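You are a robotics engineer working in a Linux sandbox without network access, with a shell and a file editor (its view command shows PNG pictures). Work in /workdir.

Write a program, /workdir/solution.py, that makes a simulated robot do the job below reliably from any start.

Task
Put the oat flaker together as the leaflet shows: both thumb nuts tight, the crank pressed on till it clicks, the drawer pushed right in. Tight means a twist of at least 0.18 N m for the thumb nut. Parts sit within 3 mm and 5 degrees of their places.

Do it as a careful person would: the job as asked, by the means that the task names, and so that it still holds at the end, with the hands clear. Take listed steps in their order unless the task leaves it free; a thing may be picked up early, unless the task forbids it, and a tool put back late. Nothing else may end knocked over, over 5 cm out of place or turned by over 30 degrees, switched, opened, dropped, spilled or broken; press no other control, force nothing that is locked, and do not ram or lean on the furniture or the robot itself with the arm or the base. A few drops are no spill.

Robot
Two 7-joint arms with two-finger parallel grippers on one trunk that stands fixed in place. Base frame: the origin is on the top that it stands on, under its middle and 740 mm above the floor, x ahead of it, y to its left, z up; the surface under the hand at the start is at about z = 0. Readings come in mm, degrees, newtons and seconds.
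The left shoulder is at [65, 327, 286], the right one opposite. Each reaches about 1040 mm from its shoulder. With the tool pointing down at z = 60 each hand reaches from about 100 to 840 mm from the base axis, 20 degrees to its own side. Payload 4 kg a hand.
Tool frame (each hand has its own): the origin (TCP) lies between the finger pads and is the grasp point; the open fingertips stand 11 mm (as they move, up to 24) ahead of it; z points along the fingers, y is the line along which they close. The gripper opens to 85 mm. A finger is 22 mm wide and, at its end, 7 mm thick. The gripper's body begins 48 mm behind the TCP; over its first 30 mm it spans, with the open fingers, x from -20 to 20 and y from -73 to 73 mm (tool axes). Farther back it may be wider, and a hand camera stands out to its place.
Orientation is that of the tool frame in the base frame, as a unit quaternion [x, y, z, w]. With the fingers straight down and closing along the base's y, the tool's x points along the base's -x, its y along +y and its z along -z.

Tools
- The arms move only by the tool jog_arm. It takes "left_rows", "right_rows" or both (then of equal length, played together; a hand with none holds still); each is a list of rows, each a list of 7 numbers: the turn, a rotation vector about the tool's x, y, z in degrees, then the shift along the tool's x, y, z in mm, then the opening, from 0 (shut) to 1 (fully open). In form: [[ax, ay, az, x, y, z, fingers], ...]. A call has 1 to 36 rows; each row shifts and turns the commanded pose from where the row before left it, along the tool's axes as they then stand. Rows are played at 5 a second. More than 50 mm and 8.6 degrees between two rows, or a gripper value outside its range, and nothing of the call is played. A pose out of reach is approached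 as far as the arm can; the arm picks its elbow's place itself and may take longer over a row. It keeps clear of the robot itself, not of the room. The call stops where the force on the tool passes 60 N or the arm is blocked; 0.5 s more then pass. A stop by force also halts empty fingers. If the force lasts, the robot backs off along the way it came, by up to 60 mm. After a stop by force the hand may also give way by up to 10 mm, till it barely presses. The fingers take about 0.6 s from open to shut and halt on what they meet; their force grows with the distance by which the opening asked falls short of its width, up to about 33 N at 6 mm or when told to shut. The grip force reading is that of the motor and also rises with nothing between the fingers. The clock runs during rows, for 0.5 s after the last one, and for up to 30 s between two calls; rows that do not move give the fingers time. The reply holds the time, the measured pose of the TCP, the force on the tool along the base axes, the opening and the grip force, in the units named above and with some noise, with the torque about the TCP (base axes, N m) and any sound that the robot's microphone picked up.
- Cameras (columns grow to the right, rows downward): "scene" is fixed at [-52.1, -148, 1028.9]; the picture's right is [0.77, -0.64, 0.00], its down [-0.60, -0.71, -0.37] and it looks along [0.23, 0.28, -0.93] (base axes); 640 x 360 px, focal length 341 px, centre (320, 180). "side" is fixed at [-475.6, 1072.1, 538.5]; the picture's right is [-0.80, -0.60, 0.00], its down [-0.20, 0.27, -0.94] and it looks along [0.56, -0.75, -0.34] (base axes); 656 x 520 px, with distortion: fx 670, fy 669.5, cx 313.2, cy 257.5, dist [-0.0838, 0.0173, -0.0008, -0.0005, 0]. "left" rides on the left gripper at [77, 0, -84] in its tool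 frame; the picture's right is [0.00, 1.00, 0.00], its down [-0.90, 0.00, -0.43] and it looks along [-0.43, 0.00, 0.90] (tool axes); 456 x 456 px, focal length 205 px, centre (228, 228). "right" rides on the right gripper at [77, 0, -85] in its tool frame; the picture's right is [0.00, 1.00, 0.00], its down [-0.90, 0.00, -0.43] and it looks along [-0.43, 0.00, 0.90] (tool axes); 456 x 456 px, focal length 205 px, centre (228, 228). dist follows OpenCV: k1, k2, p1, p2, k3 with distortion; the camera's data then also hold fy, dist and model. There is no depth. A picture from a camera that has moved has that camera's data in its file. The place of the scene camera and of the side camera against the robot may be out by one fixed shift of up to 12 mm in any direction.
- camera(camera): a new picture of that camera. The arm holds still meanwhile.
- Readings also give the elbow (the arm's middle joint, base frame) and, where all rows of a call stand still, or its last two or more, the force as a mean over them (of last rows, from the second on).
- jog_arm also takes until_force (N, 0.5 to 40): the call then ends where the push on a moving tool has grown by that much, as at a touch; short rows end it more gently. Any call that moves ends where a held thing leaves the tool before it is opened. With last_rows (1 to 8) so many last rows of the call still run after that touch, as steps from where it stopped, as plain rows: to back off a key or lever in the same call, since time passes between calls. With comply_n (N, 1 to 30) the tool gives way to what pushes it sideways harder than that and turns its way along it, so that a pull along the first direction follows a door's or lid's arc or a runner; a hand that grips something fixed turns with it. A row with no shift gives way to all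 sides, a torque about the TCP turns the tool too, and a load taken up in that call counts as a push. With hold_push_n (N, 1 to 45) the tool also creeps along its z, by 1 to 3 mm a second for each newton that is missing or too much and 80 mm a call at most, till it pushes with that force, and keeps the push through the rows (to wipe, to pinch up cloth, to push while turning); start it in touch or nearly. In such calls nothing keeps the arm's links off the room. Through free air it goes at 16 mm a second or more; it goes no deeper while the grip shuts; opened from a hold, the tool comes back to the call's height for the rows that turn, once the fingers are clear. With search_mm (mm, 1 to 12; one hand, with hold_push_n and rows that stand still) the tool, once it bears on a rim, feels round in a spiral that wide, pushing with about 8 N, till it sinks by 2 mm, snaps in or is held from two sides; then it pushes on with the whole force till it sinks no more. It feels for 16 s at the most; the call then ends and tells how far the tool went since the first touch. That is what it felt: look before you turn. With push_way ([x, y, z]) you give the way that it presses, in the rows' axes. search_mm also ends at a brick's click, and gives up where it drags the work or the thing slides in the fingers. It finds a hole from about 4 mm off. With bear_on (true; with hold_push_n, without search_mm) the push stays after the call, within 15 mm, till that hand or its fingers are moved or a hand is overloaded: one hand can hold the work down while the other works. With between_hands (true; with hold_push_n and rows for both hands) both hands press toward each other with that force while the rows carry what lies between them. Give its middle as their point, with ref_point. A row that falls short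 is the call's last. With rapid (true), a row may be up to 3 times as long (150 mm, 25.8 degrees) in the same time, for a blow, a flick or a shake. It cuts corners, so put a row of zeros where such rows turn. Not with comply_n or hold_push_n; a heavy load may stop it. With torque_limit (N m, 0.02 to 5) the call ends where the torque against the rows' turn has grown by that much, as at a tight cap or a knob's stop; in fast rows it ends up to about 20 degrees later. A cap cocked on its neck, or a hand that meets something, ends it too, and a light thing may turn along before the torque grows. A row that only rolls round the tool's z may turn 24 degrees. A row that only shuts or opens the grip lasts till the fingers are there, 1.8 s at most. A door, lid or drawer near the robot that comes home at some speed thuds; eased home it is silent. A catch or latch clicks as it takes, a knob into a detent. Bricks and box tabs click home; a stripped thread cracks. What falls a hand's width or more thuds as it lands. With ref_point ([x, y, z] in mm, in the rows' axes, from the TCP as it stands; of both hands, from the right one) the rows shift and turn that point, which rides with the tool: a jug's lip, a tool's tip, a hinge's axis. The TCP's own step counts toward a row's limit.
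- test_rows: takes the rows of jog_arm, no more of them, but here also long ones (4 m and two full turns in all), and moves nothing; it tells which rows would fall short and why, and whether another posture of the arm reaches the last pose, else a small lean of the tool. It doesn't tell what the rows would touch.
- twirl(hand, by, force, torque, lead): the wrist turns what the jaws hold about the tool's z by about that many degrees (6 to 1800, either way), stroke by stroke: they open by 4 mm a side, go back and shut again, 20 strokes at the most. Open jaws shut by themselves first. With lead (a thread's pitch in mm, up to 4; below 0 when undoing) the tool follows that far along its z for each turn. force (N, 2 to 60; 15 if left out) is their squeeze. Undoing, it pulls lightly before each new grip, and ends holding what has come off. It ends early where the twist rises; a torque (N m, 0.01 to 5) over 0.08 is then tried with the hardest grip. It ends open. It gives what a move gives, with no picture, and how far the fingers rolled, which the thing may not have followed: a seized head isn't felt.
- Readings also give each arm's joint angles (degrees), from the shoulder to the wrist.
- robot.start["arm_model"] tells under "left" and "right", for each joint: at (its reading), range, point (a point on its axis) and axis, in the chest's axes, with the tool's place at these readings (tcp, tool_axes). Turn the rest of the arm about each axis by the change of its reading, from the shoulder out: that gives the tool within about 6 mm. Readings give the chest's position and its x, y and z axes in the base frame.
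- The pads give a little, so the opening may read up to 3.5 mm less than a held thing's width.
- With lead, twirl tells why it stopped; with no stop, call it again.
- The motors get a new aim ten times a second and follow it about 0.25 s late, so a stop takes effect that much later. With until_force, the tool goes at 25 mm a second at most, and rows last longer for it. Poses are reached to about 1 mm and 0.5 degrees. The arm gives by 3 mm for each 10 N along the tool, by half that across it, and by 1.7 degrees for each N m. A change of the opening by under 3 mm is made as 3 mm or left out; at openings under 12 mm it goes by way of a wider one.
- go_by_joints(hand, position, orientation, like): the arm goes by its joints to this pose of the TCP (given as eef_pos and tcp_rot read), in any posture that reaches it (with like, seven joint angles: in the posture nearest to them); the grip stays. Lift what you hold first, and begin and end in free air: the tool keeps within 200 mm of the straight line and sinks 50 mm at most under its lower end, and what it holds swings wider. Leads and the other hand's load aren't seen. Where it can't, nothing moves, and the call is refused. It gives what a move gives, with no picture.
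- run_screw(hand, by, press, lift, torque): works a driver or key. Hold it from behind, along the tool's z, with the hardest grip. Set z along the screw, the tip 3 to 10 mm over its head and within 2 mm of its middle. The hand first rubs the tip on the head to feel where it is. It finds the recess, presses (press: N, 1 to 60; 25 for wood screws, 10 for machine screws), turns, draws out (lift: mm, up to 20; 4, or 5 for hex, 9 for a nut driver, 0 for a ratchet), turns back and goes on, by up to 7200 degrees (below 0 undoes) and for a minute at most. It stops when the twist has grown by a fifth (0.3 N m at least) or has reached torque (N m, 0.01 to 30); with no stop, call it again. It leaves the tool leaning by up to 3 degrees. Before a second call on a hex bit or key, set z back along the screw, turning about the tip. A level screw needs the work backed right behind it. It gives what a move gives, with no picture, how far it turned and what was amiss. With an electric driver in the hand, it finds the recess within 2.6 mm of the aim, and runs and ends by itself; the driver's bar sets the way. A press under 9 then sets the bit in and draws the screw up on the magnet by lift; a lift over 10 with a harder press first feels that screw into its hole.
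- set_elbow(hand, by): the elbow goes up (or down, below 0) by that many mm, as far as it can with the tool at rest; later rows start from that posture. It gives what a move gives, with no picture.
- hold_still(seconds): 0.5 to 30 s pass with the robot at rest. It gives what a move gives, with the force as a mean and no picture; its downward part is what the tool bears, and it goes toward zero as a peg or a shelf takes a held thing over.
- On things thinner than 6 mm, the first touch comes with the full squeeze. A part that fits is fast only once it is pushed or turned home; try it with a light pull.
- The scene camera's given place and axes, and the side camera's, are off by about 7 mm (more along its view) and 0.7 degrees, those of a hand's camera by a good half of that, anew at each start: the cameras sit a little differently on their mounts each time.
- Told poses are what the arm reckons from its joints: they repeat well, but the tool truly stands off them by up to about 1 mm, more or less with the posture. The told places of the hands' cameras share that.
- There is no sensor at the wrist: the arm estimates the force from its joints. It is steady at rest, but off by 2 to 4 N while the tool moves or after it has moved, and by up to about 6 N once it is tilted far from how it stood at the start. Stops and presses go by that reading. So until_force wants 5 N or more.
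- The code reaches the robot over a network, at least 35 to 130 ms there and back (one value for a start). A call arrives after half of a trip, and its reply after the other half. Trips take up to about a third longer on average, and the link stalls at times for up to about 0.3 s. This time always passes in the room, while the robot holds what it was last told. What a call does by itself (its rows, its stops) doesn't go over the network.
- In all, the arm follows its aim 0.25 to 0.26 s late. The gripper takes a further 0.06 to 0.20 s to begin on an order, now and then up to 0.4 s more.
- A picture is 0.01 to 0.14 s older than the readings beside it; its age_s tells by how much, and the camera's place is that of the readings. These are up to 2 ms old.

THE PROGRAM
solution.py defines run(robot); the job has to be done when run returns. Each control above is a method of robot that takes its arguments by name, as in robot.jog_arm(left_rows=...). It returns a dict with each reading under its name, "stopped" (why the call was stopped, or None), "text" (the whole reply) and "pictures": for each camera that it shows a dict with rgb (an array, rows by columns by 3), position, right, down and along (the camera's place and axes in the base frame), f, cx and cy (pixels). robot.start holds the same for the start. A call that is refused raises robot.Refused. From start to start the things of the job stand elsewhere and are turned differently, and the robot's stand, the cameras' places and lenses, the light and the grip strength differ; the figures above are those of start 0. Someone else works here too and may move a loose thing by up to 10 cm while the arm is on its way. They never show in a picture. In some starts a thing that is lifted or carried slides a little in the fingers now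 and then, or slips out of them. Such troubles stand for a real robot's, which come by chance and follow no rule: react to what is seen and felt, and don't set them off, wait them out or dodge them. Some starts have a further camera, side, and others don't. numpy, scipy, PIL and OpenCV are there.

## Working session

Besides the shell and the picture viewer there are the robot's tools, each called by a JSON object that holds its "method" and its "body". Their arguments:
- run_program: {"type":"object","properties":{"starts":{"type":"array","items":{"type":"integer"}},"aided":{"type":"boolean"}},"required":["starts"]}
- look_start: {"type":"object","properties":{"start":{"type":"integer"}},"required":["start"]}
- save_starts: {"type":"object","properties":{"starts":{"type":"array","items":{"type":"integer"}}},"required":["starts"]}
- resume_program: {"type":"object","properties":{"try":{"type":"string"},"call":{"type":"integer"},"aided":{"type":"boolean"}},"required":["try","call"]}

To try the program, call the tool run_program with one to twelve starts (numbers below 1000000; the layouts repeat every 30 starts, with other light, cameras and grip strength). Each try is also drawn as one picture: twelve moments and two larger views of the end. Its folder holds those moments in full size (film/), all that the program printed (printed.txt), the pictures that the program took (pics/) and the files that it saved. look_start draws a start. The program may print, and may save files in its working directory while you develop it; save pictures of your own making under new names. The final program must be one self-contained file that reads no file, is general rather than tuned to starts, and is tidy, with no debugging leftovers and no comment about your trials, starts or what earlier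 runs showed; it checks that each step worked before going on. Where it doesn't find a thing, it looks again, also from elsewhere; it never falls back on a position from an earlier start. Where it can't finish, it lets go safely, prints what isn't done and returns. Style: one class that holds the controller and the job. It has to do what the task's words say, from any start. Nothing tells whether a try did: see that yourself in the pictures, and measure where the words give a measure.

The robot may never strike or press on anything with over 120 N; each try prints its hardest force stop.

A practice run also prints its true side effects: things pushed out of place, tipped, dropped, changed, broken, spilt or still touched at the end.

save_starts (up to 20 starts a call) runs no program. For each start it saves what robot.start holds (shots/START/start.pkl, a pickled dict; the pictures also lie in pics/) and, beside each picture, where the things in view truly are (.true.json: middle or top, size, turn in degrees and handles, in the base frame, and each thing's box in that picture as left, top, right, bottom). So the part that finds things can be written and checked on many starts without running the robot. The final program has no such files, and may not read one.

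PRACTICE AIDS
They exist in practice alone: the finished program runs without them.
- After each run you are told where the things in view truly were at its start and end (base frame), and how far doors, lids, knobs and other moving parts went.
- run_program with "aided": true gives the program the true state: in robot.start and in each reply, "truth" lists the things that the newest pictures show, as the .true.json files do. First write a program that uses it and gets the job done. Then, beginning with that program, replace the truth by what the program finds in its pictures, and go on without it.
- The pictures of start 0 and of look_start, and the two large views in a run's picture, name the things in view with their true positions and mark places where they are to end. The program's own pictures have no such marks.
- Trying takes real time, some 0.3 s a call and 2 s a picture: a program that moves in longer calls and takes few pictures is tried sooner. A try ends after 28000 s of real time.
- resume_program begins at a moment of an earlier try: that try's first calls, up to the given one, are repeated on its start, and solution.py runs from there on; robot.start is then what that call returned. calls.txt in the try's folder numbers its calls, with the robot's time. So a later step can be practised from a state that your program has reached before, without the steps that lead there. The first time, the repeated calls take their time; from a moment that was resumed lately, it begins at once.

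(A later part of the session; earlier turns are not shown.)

```bash
cd /workdir && cat src/c_vis.py src/d_find.py
```

```text
# ---------------------------------------------------------------- fitting shapes to pictures

def make_view(picture, mount=np.eye(4)):
    """A picture with its camera's pose, corrected by what is known of the camera's mount."""
    axes = np.array([picture["right"], picture["down"], picture["along"]]).T
    told = pose(picture["position"], Rotation.from_matrix(axes).as_matrix())
    image = picture["rgb"].astype(np.float32)
    free = np.zeros(image.shape[:2], bool)
    free[3:-3, 3:-3] = True
    return Rec(image=image, told=told, pose=told @ mount, f=picture["f"], free=free, field=None,
               centre=np.array([picture["cx"], picture["cy"]]) - 0.5)


def project(view, points):
    """Pixel places and depths of base-frame points."""
    local = (points - view.pose[:3, 3]) @ view.pose[:3, :3]
    depth = np.maximum(local[..., 2], 1.0)
    return local[..., :2] / depth[..., None] * view.f + view.centre, depth


def sample(image, uv):
    uv = uv.astype(np.float32)
    return cv2.remap(image, uv[..., 0], uv[..., 1], cv2.INTER_LINEAR, borderMode=cv2.BORDER_REPLICATE)


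def is_open(view, uv):
    """Which pixel places show the room rather than the gripper or nothing."""
    height, width = view.free.shape
    u = np.clip(uv[..., 0] + 0.5, 0, width - 1).astype(int)
    v = np.clip(uv[..., 1] + 0.5, 0, height - 1).astype(int)
    return view.free[v, u]


def edges_in_view(form, T, view, others=()):
    """A part's visible edge points with their pixel places and the normals in the picture."""
    eye = view.pose[:3, 3]
    points, tangents = outline(form, place(inv(T), eye))
    points, tangents = place(T, points), tangents @ T[:3, :3].T
    uv, depth = project(view, points)
    run = project(view, points + tangents)[0] - uv
    keep = is_open(view, uv) & (depth > 25) & (np.linalg.norm(run, axis=1) > 0.25 * view.f / depth)
    for other, where, shrink in others:
        back = inv(where)
        keep[keep] = ~hidden(other.body, place(back, points[keep]), place(back, eye), shrink)
    return points[keep], uv[keep], unit(run[keep]) @ ((0, 1), (-1, 0))


def find_edges(view, uv, normals, reach):
    """How far along each normal the likeliest picture edge lies, and its strength (0 to 1)."""
    steps = np.arange(-np.ceil(2 * reach) - 3, np.ceil(2 * reach) + 3.5) / 2
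    line = uv[:, None] + steps[:, None] * normals[:, None]
    side = 1.1 * normals[:, None, ::-1] * (1, -1)
    left, middle, right = (sample(view.image, line + k * side) for k in (-1, 0, 1))
    mean = (left + middle + right) / 3
    across = np.linalg.norm(mean[:, 2:] - mean[:, :-2], axis=2)
    along = np.linalg.norm(right - left, axis=2)[:, 1:-1] / 2.2
    before, peak, after = across[:, :-2], across[:, 1:-1], across[:, 2:]
    strength = (peak - along[:, 1:-1] - 2) / (mean[:, 2:-2].mean(2) + 25)
    strength = np.where((peak >= before) & (peak > after), np.maximum(strength, 0), 0)
    strength = strength / (strength + 0.12)
    offset = steps[2:-2] + 0.25 * (before - after) / np.minimum(before - 2 * peak + after, -1e-6)
    best = np.arange(len(uv)), np.argmax(strength * np.exp(-0.7 * (steps[2:-2] / reach) ** 2), 1)
    return np.where(strength[best] > 0, offset[best], reach), strength[best]


def edge_terms(form, T, view, reach, others=()):
    """Edge offsets (px), strengths, and how a shift and turn of the part would change them."""
    points, uv, normals = edges_in_view(form, T, view, others)
    if len(points) < 3:
        return np.zeros(0), np.zeros(0), np.zeros((0, 6))
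    offset, strength = find_edges(view, uv, normals, reach)
    depth = project(view, points)[1]
    slope = np.c_[normals * view.f, -((uv - view.centre) * normals).sum(1)] / depth[:, None]
    slope = slope @ view.pose[:3, :3].T
    return offset, strength, np.c_[slope, np.radians(np.cross(points - T[:3, 3], slope))]


def weights(offset, strength, reach):
    return strength / (1 + (offset / (0.3 * reach)) ** 2) ** 1.5


def fit(form, T, views, spread, reaches=(4, 3, 2, 1.5, 1.2), others=(), axes=np.eye(3)):
    """Refines a pose on the pictures' edges.

    spread tells how far the pose may be off along and about the given axes.  Returns the pose
    and the share of the part's edges that the pictures bear out.
    """
    frame = np.kron(np.eye(2), axes)
    prior = frame @ np.diag(np.asarray(spread, float) ** -2) @ frame.T
    start = T
    for reach in reaches:
        terms = [edge_terms(form, T, view, reach, others) for view in views]
        offset, strength, slopes = (np.concatenate(t) for t in zip(*terms))
        if len(offset) < 12:
            return Rec(pose=start, score=0.0, count=len(offset))
        step = np.zeros(6)
        for _ in range(4):
            w = weights(offset - slopes @ step, strength, reach) / (0.4 * reach) ** 2
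            step = np.linalg.solve(slopes.T * w @ slopes + prior,
                                   slopes.T * w @ offset + prior @ gap(T, start))
        T = nudged(T, step)
    near = np.exp(-((offset - slopes @ step) / 0.8) ** 2)
    return Rec(pose=T, score=float(np.mean(near * np.minimum(strength / 0.45, 1))), count=len(offset))


def edge_field(image):
    """Each pixel's edge as a vector at twice its angle, of a length between 0 and 1."""
    gx, gy = (cv2.Sobel(image, cv2.CV_32F, *d, ksize=3) / 8 for d in ((1, 0), (0, 1)))
    field = np.dstack([(gx * gx - gy * gy).sum(2), 2 * (gx * gy).sum(2)])
    floor = 0.06 * (cv2.blur(image.mean(2), (5, 5)) + 25)
    return field / (np.linalg.norm(field, axis=2) + floor ** 2)[..., None]


def match(form, T, views, steps, others=()):
    """How well the pictures' edges fit the part after each of many small steps from T."""
    turns = Rotation.from_rotvec(steps[:, 3:], degrees=True).as_matrix()
    total, count = np.zeros(len(steps)), 0
    for view in views:
        points, _, normals = edges_in_view(form, T, view, others)
        every = len(points) // 160 + 1
        points, normals = points[::every], normals[::every]
        if len(points) < 5:
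            continue
        if view.field is None:
            view.field = cv2.GaussianBlur(edge_field(view.image), (0, 0), 1.0) * view.free[..., None]
        moved = (points - T[:3, 3]) @ turns.transpose(0, 2, 1) + (T[:3, 3] + steps[:, :3])[:, None]
        doubled = np.c_[normals[:, 0] ** 2 - normals[:, 1] ** 2, 2 * normals.prod(1)]
        total += (sample(view.field, project(view, moved)[0]) * doubled).sum((1, 2))
        count += len(points)
    return total / max(count, 1)


def grid(*ranges):
    return np.array(list(itertools.product(*ranges)), float)


def peaks(steps, scores, count, spacing):
    """The best of the steps that lie at least so far apart."""
    scores, found = scores.copy(), []
    while len(found) < count and scores.max() > -np.inf:
        found.append(steps[np.argmax(scores)])
        scores[np.linalg.norm(steps - found[-1], axis=1) < spacing] = -np.inf
    return found


def refine(form, T, views, spread, others=(), slack=6.0):
    """Like fit, for a standing part that may be off by slack (mm and degrees)."""
    shifts = np.linspace(-slack, slack, 2 * int(slack / 1.5) + 1)
    steps = grid(shifts, shifts, [0], [0], [0], np.linspace(-slack, slack, 2 * int(slack / 3) + 1))
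    scores = match(form, T, views, steps, others)
    fits = [fit(form, nudged(T, step), views, spread, (3, 2, 1.5, 1.2, 1), others)
            for step in peaks(steps, scores, 2, 4)]
    return max(fits, key=lambda f: f.score)


def fit_in_hand(form, T, view, others=()):
    """Like fit, for a part that may have slid or pivoted between the finger pads."""
    axes = view.tool[:3, :3]
    slips = grid(np.arange(-8, 8.1), [0], np.arange(-6, 12.1), [0], np.arange(-20, 21, 2), [0])
    steps = slips @ np.kron(np.eye(2), axes.T)
    steps[:, :3] += np.radians(np.cross(steps[:, 3:], T[:3, 3] - view.tool[:3, 3]))
    scores = match(form, T, [view], steps, others)
    fits = [fit(form, nudged(T, step), [view], (1.5, 0.5, 1.5, 0.6, 3, 0.6), (2.5, 2, 1.5, 1.2, 1.2, 1), others, axes)
            for step in [np.zeros(6)] + peaks(steps, scores, 7, 3)]
    return max(fits, key=lambda f: f.score - np.dot(apart(T, f.pose), (0.006, 0.003)))


def fit_mount(form, T, views):
    """The pose of a standing part and the offset of the camera that took the views, found together."""
    loose = [refine(form, T, [view], (6, 6, 6, 0.5, 0.5, 3), slack=15) for view in views]
    poses = [seen.pose for seen in loose]
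    state = np.zeros(12)
    prior = np.array([30, 30, 0.7, 0.15, 0.15, 10, 6, 6, 8, 0.5, 0.5, 0.5]) ** -2.0
    play = np.diag(np.array([0.3, 0.3, 0.3, 0.06, 0.06, 0.06]) ** 2)
    for reach in (2, 1.5, 1.2, 1.2, 1):
        normal, right = np.diag(prior), -prior * state
        for i, view in enumerate(views):
            poses[i] = fit(form, poses[i], [view], (2, 2, 2, 1, 1, 1), (reach,)).pose
            offset, strength, slopes = edge_terms(form, poses[i], view, reach)
            information = slopes.T * weights(offset, strength, reach) @ slopes / 4 + 1e-6 * np.eye(6)
            trust = np.linalg.inv(np.linalg.inv(information) + play)

            def miss(s):
                camera = view.told @ nudged(np.eye(4), s[6:])
                return gap(nudged(T, s[:6]), camera @ inv(view.pose) @ poses[i])

            error = miss(state)
            slope = np.array([miss(state + 0.01 * d) - error for d in np.eye(12)]).T / 0.01
            if reach < 2:
                trust = trust / (1 + error @ trust @ error / 12)
            normal += slope.T @ trust @ slope
            right -= slope.T @ trust @ error
        state += np.linalg.solve(normal, right)
    T, mount = nudged(T, state[:6]), nudged(np.eye(4), state[6:])
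    for view in views:
        view.pose = view.told @ mount
    return T, mount, fit(form, T, views, [0.01] * 6, (1.2,)).score


# ---------------------------------------------------------------- finding things

def make_chart(views, low, high, cell):
    """A top-down chart of the room between two corners (x, y); its levels are drawn as needed."""
    size = tuple(int(n) for n in (np.subtract(high, low) / cell)[::-1])
    return Rec(views=views, low=np.array(low, float), cell=cell, size=size, levels={},
               images=[cv2.GaussianBlur(view.image, (0, 0), 0.2 * cell) for view in views])


def chart_level(chart, level):
    """The edges so many cells over the table, as far as the pictures agree on them; rows run along x."""
    if level not in chart.levels:
        to_room = np.array([[0, chart.cell, chart.low[0]], [chart.cell, 0, chart.low[1]], [0, 0, level * chart.cell], [0, 0, 1]])
        columns, rows = np.arange(chart.size[0], dtype=np.float32), np.arange(chart.size[1], dtype=np.float32)[:, None]
        total, count = np.zeros((*chart.size[::-1], 2), np.float32), np.float32(0.3)
        for view, image in zip(chart.views, chart.images):
            lens = np.array([[view.f, 0, view.centre[0]], [0, view.f, view.centre[1]], [0, 0, 1]])
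            H = lens @ (inv(view.pose) @ to_room)[:3]
            shown = cv2.warpPerspective(view.free.astype(np.uint8), H, chart.size, flags=cv2.WARP_INVERSE_MAP)
            depth = np.float32(H[2, 0]) * columns + np.float32(H[2, 1]) * rows + np.float32(H[2, 2])
            weight = (cv2.erode(shown, None) & (depth > 60)) * (400 / np.maximum(depth, 250)) ** 2
            if weight.any():
                flat = cv2.warpPerspective(image, H, chart.size, flags=cv2.WARP_INVERSE_MAP | cv2.INTER_LINEAR)
                total += edge_field(flat) * weight[..., None]
                count = count + weight
        field = cv2.GaussianBlur(total / (count + 0 * columns + 0 * rows)[..., None], (0, 0), 0.7)
        chart.levels[level] = cv2.split(field)
    return chart.levels[level]


def sightings(kind, lie, chart, floor, count):
    """The likeliest poses (score, pose) of a part that lies in a given way on a top at height floor."""
    T = resting(kind, lie, np.array([0, 0, floor]), 0)
    points, tangents = outline(SHAPES[kind], place(inv(T), (1, 1, 3000)))
    points, tangents = place(T, points), tangents @ T[:3, :3].T
    level = np.flatnonzero(abs(tangents[:, 2]) < 0.85)
    level = level[np.linspace(0, len(level) - 1, min(len(level), 70)).astype(int)]
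    points, doubled = points[level], 2 * np.radians([heading(t[[1, 0]]) + 90 for t in tangents[level]])
    lengthwise = np.cos(doubled) > 0
    reach = int(np.linalg.norm(points[:, :2], axis=1).max() / chart.cell) + 2
    levels = (points[:, 2] / chart.cell).round().astype(int)
    planes = {k: [np.pad(plane, reach) for plane in chart_level(chart, k)] for k in set(levels)}
    width, height = chart.size
    best, best_yaw = np.zeros((height, width), np.float32), np.zeros((height, width), np.float32)
    for yaw in np.arange(0, lie.period, min(15, 130 / reach)):
        cells = (place(spin(Z, yaw), points)[:, :2] / chart.cell).round().astype(int) + reach
        sums = np.zeros((2, height, width), np.float32)
        for (i, j), k, angle, group in zip(cells, levels, doubled - 2 * np.radians(yaw), lengthwise):
            for plane, share in zip(planes[k], (np.cos(angle), np.sin(angle))):
                cv2.scaleAdd(plane[i:i + height, j:j + width], share, sums[int(group)], sums[int(group)])
        shares = np.maximum(sums, 0) / np.maximum([(~lengthwise).sum(), lengthwise.sum()], 1).astype(np.float32)[:, None, None]
        score = shares[0] + shares[1] if min(lengthwise.sum(), (~lengthwise).sum()) < 4 else 2 * np.sqrt(shares[0] * shares[1])
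        best_yaw[score > best] = yaw
        best = np.maximum(best, score)
    found = []
    for _ in range(count):
        i, j = np.unravel_index(np.argmax(best), best.shape)
        spot = np.r_[chart.low + chart.cell * np.array([i, j]), floor]
        found.append((float(best[i, j]), resting(kind, lie, spot, best_yaw[i, j])))
        cv2.circle(best, (int(j), int(i)), min(reach // 2 + 2, int(20 / chart.cell) + 1), 0, -1)
    return found


def nearest_views(views, point, count=5):
    """The closest of the views that show a point."""
    showing = [view for view in views if project(view, point)[1] > 60 and is_open(view, project(view, point)[0])]
    return sorted(showing, key=lambda view: np.linalg.norm(view.pose[:3, 3] - point))[:count]


def overlap(a, b):
    """Whether two things would take up the same room."""
    if np.linalg.norm(middle(a.kind, a.pose) - middle(b.kind, b.pose)) > radius(a.kind) + radius(b.kind):
        return False
    for one, other in ((a, b), (b, a)):
        centre = middle(one.kind, np.eye(4))
        inner = np.vstack([centre + k * (SHAPES[one.kind].points - centre) for k in (0.6, 0.9)])
        inner = inner[clearance(SHAPES[one.kind].body, inner) < 0]
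        if (clearance(SHAPES[other.kind].body, place(inv(other.pose) @ one.pose, inner)) < -1).mean() > 0.1:
            return True
    return False


def screens(things, T):
    """The things that may hide something at T, as fit() takes them."""
    return [(SHAPES[t.kind], t.pose, 0.3) for t in things if np.linalg.norm((t.pose - T)[:2, 3]) < 190]


def rated(kind, seen, views, others):
    """A fit with its score weighed by how much of the thing is in sight, and by its telling detail.

    Large things are sought before the cameras' mounts are known, so each picture gets some play.
    """
    seen.kind = kind
    if radius(kind) > 100:
        singly = [fit(SHAPES[kind], seen.pose, [view], (3, 3, 3, 0.2, 0.2, 0.4), (3, 2, 1.2, 1), others) for view in views]
        seen.score = sum(f.score * f.count for f in singly) / max(sum(f.count for f in singly), 1)
    seen.score *= min(seen.count / max(60, 1.5 * radius(kind)), 1)
    if kind in MARKS:
        mark = fit(MARKS[kind], seen.pose, views, [0.2] * 6, (1.5, 1), [(SHAPES[kind], seen.pose, 0.6), *others])
        if mark.count >= 12:
            seen.score = 0.7 * seen.score + 0.3 * min(mark.score, seen.score + 0.1)
    return seen


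def examine(kind, T, views, others, slack):
    """Refines and rates a pose at which a thing may be lying."""
    return rated(kind, refine(SHAPES[kind], T, views, (4, 4, 0.7, 0.4, 0.4, 3), others, slack), views, others)


def examine_tipped(seen, views, others):
    """The same sighting, or a clearly better one in which the part is propped up on something."""
    centre = middle(seen.kind, seen.pose)
    tips = [pose(centre) @ spin(axis, 9) @ pose(-centre) @ seen.pose for axis in (0 * X, X, -X, Y, -Y)]
    fits = [fit(SHAPES[seen.kind], T, views, (4, 4, 4, 7, 7, 4), (4, 3, 2, 1.5, 1.2, 1), others) for T in tips]
    best = rated(seen.kind, max(fits, key=lambda f: f.score), views, others)
    best.score -= 0.06
    return best if best.score > seen.score else seen


def search(kind, chart, floors, things, guesses=()):
    """The sightings of a kind of thing that leave room for the known things, best first."""
    count = max(30 // (len(RESTS[kind]) * len(floors)), 6)
    found = [s for lie in RESTS[kind] for floor in floors for s in sightings(kind, lie, chart, floor, count)]
    poses = [T for _, T in sorted(found, key=lambda s: -s[0])]

    def free(T):
        return not any(overlap(Rec(kind=kind, pose=T), thing) for thing in things)

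    def setting(T):
        return nearest_views(chart.views, middle(kind, T)), screens(things, T)

    poses = list(itertools.islice(filter(free, poses), 24))
    if kind in ("long roller", "drawer"):
        poses += [T @ spin(Z, 180) for T in poses[:6]]
    seen = [examine(kind, T, *setting(T), 1.5 * chart.cell) for T in [*guesses, *poses] if len(setting(T)[0]) > 1]
    seen.sort(key=lambda s: -s.score)
    if radius(kind) < 100:
        seen[:4] = [examine_tipped(s, *setting(s.pose)) for s in seen[:4]]
    return sorted((s for s in seen if free(s.pose)), key=lambda s: -s.score)
```

```bash
cd /workdir && cat src/f_job.py src/g_look.py
```

```text
# ---------------------------------------------------------------- the controller and the job

class Trouble(Exception):
    """A step did not work out."""


HANDS = ("left", "right")
POINTING_DOWN = np.diag([-1.0, 1.0, -1.0])
CAMERA_PLACE, CAMERA_LEAN = (77, 0, -84), 25.5
SURVEY = [(220, 270, 480, 0, 60), (220, 400, 400, 20, 25), (480, 100, 400, 90, 25), (400, 300, 400, 150, 25),
          (220, 130, 400, 190, 25), (340, 440, 400, 270, 25)]
REACH_LOW, REACH_HIGH = (-60, -600), (740, 660)
BOARDS = ("one board", "other board")
KINDS = {seat.name: seat.kind for seat in SEATS} | dict.fromkeys(BOARDS, "board")
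SEARCH_ORDER = (*BOARDS, "drawer", "hopper", "cover", "long roller", "short roller", "crank",
                "left block", "right block", "left nut", "right nut")
FLOORS = {"board": (0,), "cover": (0, 8, 18), "short roller": (0, 9), "long roller": (0, 9)}
FRAME_FLOORS = (BASE_TOP, 82, 106, 118, 122, 134, 140)
PITCH, NUT_TORQUE = 1.25, 0.3
TOLERANCE = 2.5
JOINT_ROOM = np.array([168, 120, 168, 143, 168, 112, 168])


class FlakerAssembly:
    def __init__(self, robot):
        self.robot = robot
        self.reading = robot.start
        self.things = {}
        self.arms = {hand: self.make_arm(hand) for hand in HANDS}
        self.skins = {}
        self.fitted = []
        self.usual_scores = {}
        self.failed_grasps = []
        self.setbacks = 0
        self.hand = "left"

    def make_arm(self, hand):
        model = self.robot.start["arm_model"][hand]
        sign = np.sign(model["axis"][0][2])
        chest = np.array(self.robot.start["chest position"])
        return Rec(hand=hand, side=1 if hand == "left" else -1, shoulder=chest + model["point"][0] * (X + Y),
                   signs=np.array([sign, 1, -sign, 1, -sign, 1, -sign]), aim=self.tool(hand),
                   opening=FULL_OPENING, mount=np.eye(4), held=None, parked=False)

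    # ------------------------------------------------------------ readings and plain moves

    def tool(self, hand):
        return pose(self.reading[hand + "_eef_pos"], Rotation.from_quat(self.reading[hand + "_tcp_rot"]).as_matrix())

    def joints(self, hand):
        return np.array(self.reading[hand + "_joint angles"])

    def width(self, hand):
        return self.reading[hand + "_grip_width"]

    def force(self, hand):
        return np.array(self.reading[hand + "_force"])

    def sound(self):
        return [line for line in self.reading["text"].splitlines() if any(w in line.lower() for w in ("sound", "hear", "click", "thud", "micro"))]

    def other(self, hand):
        return HANDS[hand == "left"]

    def call(self, control, **arguments):
        try:
            self.reading = getattr(self.robot, control)(**arguments)
        except self.robot.Refused as refusal:
            raise Trouble(str(refusal)) from refusal
        if self.sound(): print("  SOUND", self.sound())  # DEV
        return self.reading["stopped"]

    def rows(self, hand, path):
        """The rows that lead the commanded pose along a path."""
        arm = self.arms[hand]
        steps = [inv(a) @ b for a, b in zip([arm.aim] + path, path)]
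        fingers = float(np.clip(arm.opening / FULL_OPENING, 0, 1))
        return [[*rotvec(s[:3, :3]).tolist(), *s[:3, 3].tolist(), fingers] for s in steps]

    def follow(self, hand, path, **options):
        """Plays a path of poses; returns why it was stopped, if it was."""
        arm = self.arms[hand]
        arm.parked = False
        for first in range(0, len(path), 36):
            piece = path[first:first + 36]
            stopped = self.call("jog_arm", **{hand + "_rows": self.rows(hand, piece)}, **options)
            here = self.tool(hand)
            if stopped and "on the row's line" in stopped:
                passed = [T for a, b in zip([arm.aim] + piece, piece) for T in between(a, b, 0.25, 0.25)]
                arm.aim = min(passed, key=lambda T: sum(apart(T, here)))
            else:
                arm.aim = piece[-1]
            shift, twist = apart(arm.aim, here)
            if shift > 2.5 or twist > 1.5 or "hold_push_n" in options:
                arm.aim = here
            elif not options:
                arm.aim = nudged(arm.aim, 0.15 * gap(arm.aim, here))
            self.check_grip(hand)
            if stopped:
                return stopped
        return None

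    def check_grip(self, hand):
        """Keeps track of a held part, and tells if it is gone."""
        arm = self.arms[hand]
        if arm.held:
            name = arm.held.name
            self.things[name].pose = self.tool(hand) @ arm.held.grip
            if "left the tool" in (self.reading["stopped"] or "") or self.width(hand) < 0.5 * arm.held.width:
                arm.held = None
                raise Trouble(f"the {name} slipped out of the fingers")

    def glide(self, hand, goal, step=30.0, **options):
        """Moves in a straight line."""
        return self.follow(hand, between(self.arms[hand].aim, goal, step, min(8.0, step)), **options)

    def set_fingers(self, hand, opening):
        self.arms[hand].opening = min(opening, FULL_OPENING)
        self.follow(hand, [self.arms[hand].aim] * 3)

    def reaches(self, hand, path):
        rows = self.rows(hand, path[::-1][::len(path) // 36 + 1][::-1])
        return "fall short" not in self.robot.test_rows(**{hand + "_rows": rows})["text"]

    # ------------------------------------------------------------ room to move

    def posture(self, hand, T):
        """The easiest joint angles for a tool pose and their cost, or None."""
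        arm = self.arms[hand]
        joints, elbows, wrist = postures(arm, T)
        if not len(joints) or (abs(wrist[1]) > 620 and wrist[2] < 260):
            return None
        cost = (np.maximum(abs(joints) - (JOINT_ROOM - (40, 30, 40, 12, 40, 20, 40)), 0)
                / (25, 20, 25, 8, 25, 15, 25)) ** 2
        cost = cost.sum(1) + (np.tile(SWIVELS, 4) / 0.6) ** 2 + (joints[:, 2] / 110) ** 2 + (joints[:, 4] / 110) ** 2
        cost += (np.maximum(55 - joints[:, 3], 0) / 12) ** 2
        cost[(abs(joints) > JOINT_ROOM).any(1)] = np.inf
        t = np.linspace(0, 1, 6)[:, None, None]
        hand_points = np.vstack([np.linspace(wrist, T[:3, 3] - 50 * T[:3, 2], 6), place(T, (50, 0, -95))])
        links = np.concatenate([elbows + t * (wrist - elbows), np.repeat(hand_points[:, None], len(elbows), 1)])
        posts = TRUNK + [(a.shoulder * (X + Y), a.shoulder, 55) for a in self.arms.values()]
        spare = np.min([line_distance(links, a, b).min(0) - width for a, b, width in posts], 0) - 57
        cost += np.where(spare > 0, (np.maximum(25 - spare, 0) / 12) ** 2, np.inf)
        best = np.argmin(cost)
        return Rec(joints=joints[best], cost=cost[best]) if np.isfinite(cost[best]) else None

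    def hand_points(self, opening):
        key = int(round(opening))
        if key not in self.skins:
            solids = gripper_solids(key)
            wrist = np.vstack([circle(-z * Z, Z, 48, 12)[0] for z in range(200, 360, 20)])
            self.skins[key] = np.vstack([skin(solids[:6], 7), skin(solids[6:], 16), wrist])
        return self.skins[key]

    def room(self, points, ignore=(), extra=()):
        """The least distance of some points from the table and the known things."""
        points = points.reshape(-1, 3)
        least = points[:, 2].min()
        for thing in [t for name, t in self.things.items() if name not in ignore] + list(extra):
            form = SHAPES[thing.kind]
            local = place(inv(thing.pose), points)
            near = ((local > form.corners.min(0) - 25) & (local < form.corners.max(0) + 25)).all(1)
            if near.any():
                least = min(least, clearance(form.body, local[near]).min())
        for arm in self.arms.values():
            least = min(least, line_distance(points, arm.shoulder * (X + Y), arm.shoulder).min() - 50)
        return min(least, 25.0)

    def hand_room(self, poses, opening, ignore=(), extra=()):
        points = self.hand_points(opening)
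        return self.room(np.array([place(T, points) for T in poses]), ignore, extra)

    def rise_over_loose_things(self, points, ignore):
        """How far some points must rise to pass over the loose things, even ones that were shifted unseen."""
        rise = 40 - points[:, 2].min()
        for name in {seat.name for seat in SEATS} & set(self.things) - set(self.fitted) - set(ignore):
            corners = place(self.things[name].pose, SHAPES[self.things[name].kind].corners)
            near = np.linalg.norm((points - corners.mean(0))[:, :2], axis=1) < 130
            if near.any():
                rise = max(rise, corners[:, 2].max() + 10 - points[near, 2].min())
        return rise

    def route(self, hand, goal, swing):
        """A path to the goal that keeps as low over the things as is safe, or None."""
        arm = self.arms[hand]
        points, ignore = self.hand_points(self.width(hand)), ()
        if arm.held:
            ignore = (arm.held.name,)
            points = np.vstack([points, place(arm.held.grip, SHAPES[self.things[arm.held.name].kind].points[::3])])
        ends = [(T, self.room(place(T, points), ignore)) for T in (arm.aim, goal)]
        line, heights = sweep(arm.aim, goal, swing), []
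        for T in line:
            need = min(16, *(room - 1.5 + 0.3 * np.linalg.norm((T - end)[:2, 3]) for end, room in ends))
            lowest = min(arm.aim[2, 3], goal[2, 3]) if arm.held else T[2, 3]
            if len(line) > 3:
                lowest = max(lowest, T[2, 3] + self.rise_over_loose_things(place(T, points), ignore))
            clear = (h for h in np.arange(lowest, max(lowest + 60, 420), 12)
                     if self.room(place(raised(T, h), points), ignore) >= need and self.posture(hand, raised(T, h)))
            heights.append(next(clear, None))
            if heights[-1] is None:
                return None
        if any(h > T[2, 3] + 1 for h, T in zip(heights, line)) or arm.held:
            heights = np.r_[heights[0], heights, heights[-1]]
            heights = np.max([heights[:-2], heights[1:-1], heights[2:]], 0)
            heights[0], heights[-1] = max(heights[0], arm.aim[2, 3]), max(heights[-1], goal[2, 3])
            heights = np.minimum(np.maximum.accumulate(heights), np.maximum.accumulate(heights[::-1])[::-1])
        stops = [arm.aim] + [raised(T, h) for T, h in zip(line, heights)] + [goal]
        return [T for a, b in zip(stops, stops[1:]) if sum(apart(a, b)) > 0.01 for T in between(a, b, 32, 8.3)] or [goal]

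    def travel(self, hand, goal):
        """Brings the hand to a pose in free air."""
        arm = self.arms[hand]
        plan = self.posture(hand, goal)
        if plan is None:
            raise Trouble("a pose is out of reach")
        change = (plan.joints - self.joints(hand)) * arm.signs
        if arm.held or abs(change[[0, 2, 4]]).max() < 110:
            path = self.route(hand, goal, change[::2] @ (1, 1, -1, -1))
            if path and self.reaches(hand, path):
                self.arrive(hand, path)
                if arm.held or abs(plan.joints - self.joints(hand)).max() < 75:
                    return
        if arm.held: print("  gbj held", hand, self.joints(hand), plan.joints)  # DEV
        self.go_by_joints(hand, goal)

    def arrive(self, hand, path):
        stopped = self.follow(hand, path)
        if stopped:
            raise Trouble(stopped)
        shift, twist = apart(self.tool(hand), path[-1])
        if shift > 6 or twist > 3:
            raise Trouble(f"the {hand} hand fell short of a pose")

    def go_by_joints(self, hand, goal):
        """Rises, changes the arm's posture high over the table, and comes down to the goal."""
        arm = self.arms[hand]
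        if arm.aim[2, 3] < 330:
            self.glide(hand, shifted(arm.aim, (340 - arm.aim[2, 3]) * Z))
        reason = "no posture found"
        inward = unit((arm.shoulder - goal[:3, 3]) * (X + Y))
        for back, height in itertools.product((0, 100, 200, -100), (380, 330)):
            above = shifted(raised(goal, max(height, goal[2, 3])), back * inward)
            plan = self.posture(hand, above)
            if plan is None:
                continue
            try:
                stopped = self.call("go_by_joints", hand=hand, position=above[:3, 3].tolist(), like=plan.joints.tolist(),
                                    orientation=Rotation.from_matrix(above[:3, :3]).as_quat().tolist())
            except Trouble as refusal:
                reason = str(refusal)
                continue
            arm.parked = False
            arm.aim = self.tool(hand) if stopped else above
            self.check_grip(hand)
            if stopped:
                raise Trouble(stopped)
            path = self.route(hand, goal, 0)
            if not (path and self.reaches(hand, path)):
                raise Trouble("the way down is out of reach")
            return self.arrive(hand, path)
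        raise Trouble(reason)

    def park(self, hand):
        arm = self.arms[hand]
        if not arm.parked:
            self.travel(hand, pose((280, 580 * arm.side, 400), turn(Z, 110 * arm.side) @ POINTING_DOWN))
            arm.parked = True

    def use(self, hand):
        """Makes a hand the working one and gets the other out of its way."""
        self.hand = hand
        self.park(self.other(hand))
        return self.arms[hand]

    def open_wide(self, hand):
        if self.arms[hand].opening < FULL_OPENING and not self.arms[hand].held:
            self.set_fingers(hand, FULL_OPENING)

    # ------------------------------------------------------------ looking

    def snap(self, hand):
        """A picture from a hand's camera, with the gripper masked out."""
        view = make_view(self.robot.camera(camera=hand)["pictures"][hand], self.arms[hand].mount)
        view.hand, view.tool = hand, self.tool(hand)
        for solid in gripper_solids(self.width(hand))[:7]:
            hull = cv2.convexHull(project(view, place(view.tool, solid))[0].round().astype(np.int32))
            mask = cv2.fillConvexPoly(np.zeros(view.free.shape, np.uint8), hull, 1)
            view.free &= cv2.dilate(mask, np.ones((5, 5), np.uint8)) == 0
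        return view

    def look_from(self, hand, eye, azimuth, lean):
        """A picture from a place, looking toward an azimuth and so far from straight down; None if out of reach."""
        R = turn(Z, azimuth) @ turn(Y, CAMERA_LEAN - lean) @ POINTING_DOWN
        T = pose(np.subtract(eye, R @ CAMERA_PLACE), R)
        if not self.posture(hand, T) or self.hand_room([T], FULL_OPENING) < 20:
            return None
        self.use(hand)
        try:
            self.travel(hand, T)
        except Trouble as trouble:
            print("  LOOK FAILED", trouble)  # DEV
            return None
        self.open_wide(hand)
        return self.snap(hand)

    def look_at(self, hand, target, distance, azimuth, lean):
        """A picture of a point from about so far off, or None."""
        for stretch in (1, 1.25, 1.55):
            eye = target + stretch * distance * turn(Z, azimuth) @ turn(Y, -lean) @ Z
            view = self.look_from(hand, eye, azimuth, lean + 8)
            if view:
                return view
        return None

    def survey(self, round_number=0):
        """Pictures of the whole table from high over everything; each round looks from other places."""
        views = []
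        for hand, (x, y, z, azimuth, lean) in itertools.product(HANDS[::-1], SURVEY):
            side = self.arms[hand].side
            eye = (x + 45 * round_number, side * (y - 40 * round_number), z)
            views.append(self.look_from(hand, eye, side * (azimuth + 15 * round_number), lean))
        return [view for view in views if view]

    def look_around(self, point, distance=260):
        """Pictures of a place from several sides, taken by the nearer hand if it can."""
        views = []
        for hand in HANDS[::1 if point[1] > 0 else -1]:
            side = self.arms[hand].side
            facing = (side * heading(-self.arms[hand].aim[:3, 0]) + 30) % 360 - 30
            for azimuth in (15, 100, 185, 275)[::1 if facing < 145 else -1]:
                view = self.look_at(hand, point, distance, side * azimuth, 22)
                views += [view] if view else []
            if len(views) >= 3:
                break
        return views

    # ------------------------------------------------------------ knowing where things are

    def others(self, *names):
        return [thing for name, thing in self.things.items() if name not in names]

    def neighbours(self, name):
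        return screens(self.others(name), self.things[name].pose)

    def find_large_things(self, views):
        self.things = {}
        fine, coarse = (make_chart(views, REACH_LOW, REACH_HIGH, cell) for cell in (4, 8))
        for name, kind, chart in [(board, "board", fine) for board in BOARDS] + [("frame", "rough frame", fine),
                                                                                 ("leaflet", "leaflet", coarse)]:
            found = search(kind, chart, [0], self.others())
            if found and found[0].score > 0.3:
                self.things[name] = Rec(kind=KINDS.get(name, name), pose=found[0].pose, score=found[0].score)

    def calibrate(self, hand):
        """Finds how the hand's camera truly sits by looking at the frame from all round; returns the pictures."""
        arm, frame = self.arms[hand], self.things["frame"]
        top = place(frame.pose, (0, 0, 110))
        views = [self.look_at(hand, top, 195, arm.side * azimuth, lean)
                 for azimuth, lean in ((270, 30), (200, 8), (140, 36), (110, 20), (80, 5), (20, 22))]
        views = [view for view in views if view]
        if len(views) < 3:
            raise Trouble("the frame is out of reach")
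        T, mount, score = fit_mount(SHAPES["frame"], frame.pose, views)
        print(hand, "camera", gap(np.eye(4), mount), "frame", T[:3, 3], round(score, 2), len(views))  # DEV
        if score < 0.42:
            raise Trouble("the frame is not where it seemed to be")
        frame.pose, arm.mount = T, mount
        return views

    def get_bearings(self, round_number):
        """Finds the frame, the mounts of the hand cameras, and then everything else."""
        views = self.survey(round_number)
        self.find_large_things(views)
        if "frame" not in self.things:
            raise Trouble("the frame is nowhere to be seen")
        boards = sorted((self.things[name].pose[:3, 3] for name in BOARDS if name in self.things), key=lambda p: -p[1])
        for hand, board in itertools.zip_longest(HANDS, boards):
            views += self.calibrate(hand)
            if board is not None:
                views += self.look_around(board + 20 * Z)
        for view in views:
            view.pose = view.told @ self.arms[view.hand].mount
        self.take_stock(views)

    def take_stock(self, views, centre=None, wanted=None, bar=0.75):
        """Finds the boards and loose parts afresh: those round a centre, or else all of them.

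        A thing counts as found if it is seen at least so well (bar) as it was at first.  One that is
        not keeps its last known place, unless it is the wanted one; that may also lie on the frame.
        """
        def affected(name):
            return centre is None or name not in self.things or np.linalg.norm((self.things[name].pose[:3, 3] - centre)[:2]) < 170

        low, high = (REACH_LOW, REACH_HIGH) if centre is None else (centre[:2] - 290, centre[:2] + 290)
        fine, coarse = (make_chart(views, low, high, cell) for cell in (2.5, 4))
        names = [name for name in SEARCH_ORDER if name not in self.fitted and affected(name)]
        before = {name: self.things.pop(name) for name in names if name in self.things}
        for name in names:
            kind = KINDS[name]
            known = self.others() if kind == "board" else self.others(*BOARDS)
            floors, guesses = FLOORS.get(kind, (0, BOARD_TOP)), [t.pose for t in before.values() if t.kind == kind]
            if wanted and name == wanted.name and centre is not None:
                floors += FRAME_FLOORS if np.linalg.norm(place(inv(self.things["frame"].pose), centre)[:2]) < 150 else ()
            found = search(kind, coarse if kind == "board" else fine, floors, known, guesses)[:1]
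            print("  stock", name, found and round(found[0].score, 2), found and self.error(kind, found[0].pose))  # DEV
            found = [seen for seen in found if seen.score > bar * self.usual_scores.get(kind, 0.55)]
            found += [t for n, t in before.items() if t.kind == kind and not (wanted and n == wanted.name)
                      and not any(overlap(t, other) for other in known)]
            if found:
                self.things[name] = found[0]
                self.usual_scores.setdefault(kind, min(found[0].score, 0.7))
        for name in set(BOARDS) & set(self.things):
            if any(overlap(self.things[name], thing) for thing in self.others(*BOARDS, "leaflet")):
                print("  BOARD DROPPED")  # DEV
                del self.things[name]

    def seek(self, seat):
        """Looks for a part where it was last, on its seat, and then all over the table."""
        name, views = seat.name, []
        if name in self.things:
            centre = self.things[name].pose[:3, 3] * (1, 1, 0) + 20 * Z
            over_frame = np.linalg.norm(place(inv(self.things["frame"].pose), centre)[:2]) < 110
            views = self.look_around(centre + 70 * over_frame * Z)
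            if over_frame and self.see_frame(views) and self.see_on_seat(seat, views) is not None:
                return
            self.take_stock(views, centre, seat)
        if name not in self.things:
            self.take_stock(views + self.survey(self.setbacks % 3), wanted=seat, bar=0.55)
            centre = self.things.get(name, self.things["frame"]).pose[:3, 3]
            self.take_stock(self.look_around(centre + 30 * Z), centre, seat, 0.75 - 0.02 * self.setbacks)
        if name not in self.things:
            raise Trouble(f"the {name} is nowhere to be seen")

    def move_frame(self, T):
        shift = T @ inv(self.things["frame"].pose)
        for name in ["frame"] + self.fitted:
            self.things[name].pose = shift @ self.things[name].pose

    def see_frame(self, views):
        """Corrects the place of the frame and the fitted parts; tells whether it is about where it was."""
        seen = refine(SHAPES["frame"], self.things["frame"].pose, views, (1.5, 1.5, 0.7, 0.2, 0.2, 1),
                      self.neighbours("frame"), 4.5)
        print("  frame", gap(self.things["frame"].pose, seen.pose), round(seen.score, 2), seen.count)  # DEV
        if seen.score > 0.42:
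            self.move_frame(seen.pose)
        return seen.score > 0.42

    def find_frame_again(self, hand):
        """Looks for a frame that has been moved, without turning the hand."""
        centre, high, views = self.things["frame"].pose[:2, 3], raised(self.arms[hand].aim, 300), []
        for x, y in ((0, 0), (60, 0), (-30, 60), (-30, -60)):
            if self.posture(hand, shifted(high, (x, y, 0))):
                self.travel(hand, shifted(high, (x, y, 0)))
                views.append(self.snap(hand))
        for seen in search("rough frame", make_chart(views, centre - 180, centre + 180, 4), [0], [], [self.things["frame"].pose])[:4]:
            last = self.things["frame"].pose
            self.move_frame(seen.pose)
            if self.see_frame(views):
                return
            self.move_frame(last)
        raise Trouble("the frame is nowhere to be seen")

    def see_held(self, hand, view):
        """Finds how the part sits in the fingers; tells whether it has slid."""
        held = self.arms[hand].held
        thing = self.things[held.name]
        seen = fit_in_hand(SHAPES[thing.kind], view.tool @ held.grip, view, self.neighbours(held.name))
        grip = inv(view.tool) @ seen.pose
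        print("  held", gap(held.grip, grip), round(seen.score, 2), seen.count, self.error(thing.kind, seen.pose))  # DEV
        shift, twist = apart(held.grip, grip)
        held.grip, thing.pose = grip, seen.pose
        return shift > 1.2 or twist > 2

    def see_lying(self, name, views):
        """Corrects the place of a loose part from close by."""
        thing, others = self.things[name], self.neighbours(name)
        seen = examine_tipped(examine(thing.kind, thing.pose, views, others, 6), views, others)
        print("  lying", name, gap(thing.pose, seen.pose), round(seen.score, 2), "of", round(thing.score, 2), self.error(thing.kind, seen.pose))  # DEV
        if seen.score < max(0.72 - 0.08 * self.setbacks, 0.5) * min(thing.score, 0.75):
            raise Trouble(f"the {name} is not where it was")
        thing.pose = seen.pose

    def see_on_seat(self, seat, views):
        """How far a part that has entered its seat is from being home; None if it is not seen there."""
        form, way = SHAPES[seat.kind], self.way(seat)
        others = screens(self.others(seat.name), self.in_frame(seat.pose))
        swings = range(-165, 181, 15) if seat.kind == "crank" else [0]
        moves = grid(np.arange(-2, seat.depth - 2), [-5, 0, 5] if seat.kind == "crank" else [0])
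        steps = np.c_[-moves[:, :1] * way, moves[:, 1:] * way]
        starts = []
        for home in (self.in_frame(seat.pose @ spin(X, swing)) for swing in swings):
            scores = match(form, home, views, steps, others)
            starts += [(scores.max(), nudged(home, step)) for step in peaks(steps, scores, 3, 3)]
        starts = [T for _, T in sorted(starts, key=lambda start: -start[0])[:6]]
        starts += [shifted(self.in_frame(seat.pose), -short * way) for short in {0, seat.short}]
        fits = [fit(form, T, views, (1.5, 1.5, 1, 0.7, 0.7, 1.5), (3, 2, 1.5, 1.2, 1), others) for T in starts]
        seen = max(fits, key=lambda f: f.score)
        offset = (self.in_frame(seat.pose) - seen.pose)[:3, 3]
        print("  seat", seat.name, offset @ self.things["frame"].pose[:3, :3], round(seen.score, 2), seen.count, self.error(seat.kind, seen.pose))  # DEV
        if seen.score < 0.4 or np.linalg.norm(np.cross(offset, way)) > (6 if seat.kind == "drawer" else 3.5):
            return None
        self.things[seat.name] = Rec(kind=seat.kind, pose=seen.pose, score=seen.score)
        if seat.name not in self.fitted:
            self.fitted.append(seat.name)
        return float(offset @ way)

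    def inspect(self, seat, expected=0.0):
        """How far a part is from being home; looks from all round unless one look shows what is expected."""
        short = None
        if seat.way[2]:
            self.open_wide(self.hand)
            views = [self.snap(self.hand)]
            short = self.see_on_seat(seat, views) if self.see_frame(views) else None
        if short is None or abs(short - expected) > TOLERANCE:
            views = self.look_around(middle(seat.kind, self.in_frame(seat.pose)) - (expected + 40 * seat.way[1]) * self.way(seat), 200)
            if not self.see_frame(views):
                self.find_frame_again(self.hand)
                raise Trouble("the frame has been moved")
            short = self.see_on_seat(seat, views)
        if short is None:
            self.fitted.remove(seat.name)
            raise Trouble(f"the {seat.name} is not on its seat")
        return short
```

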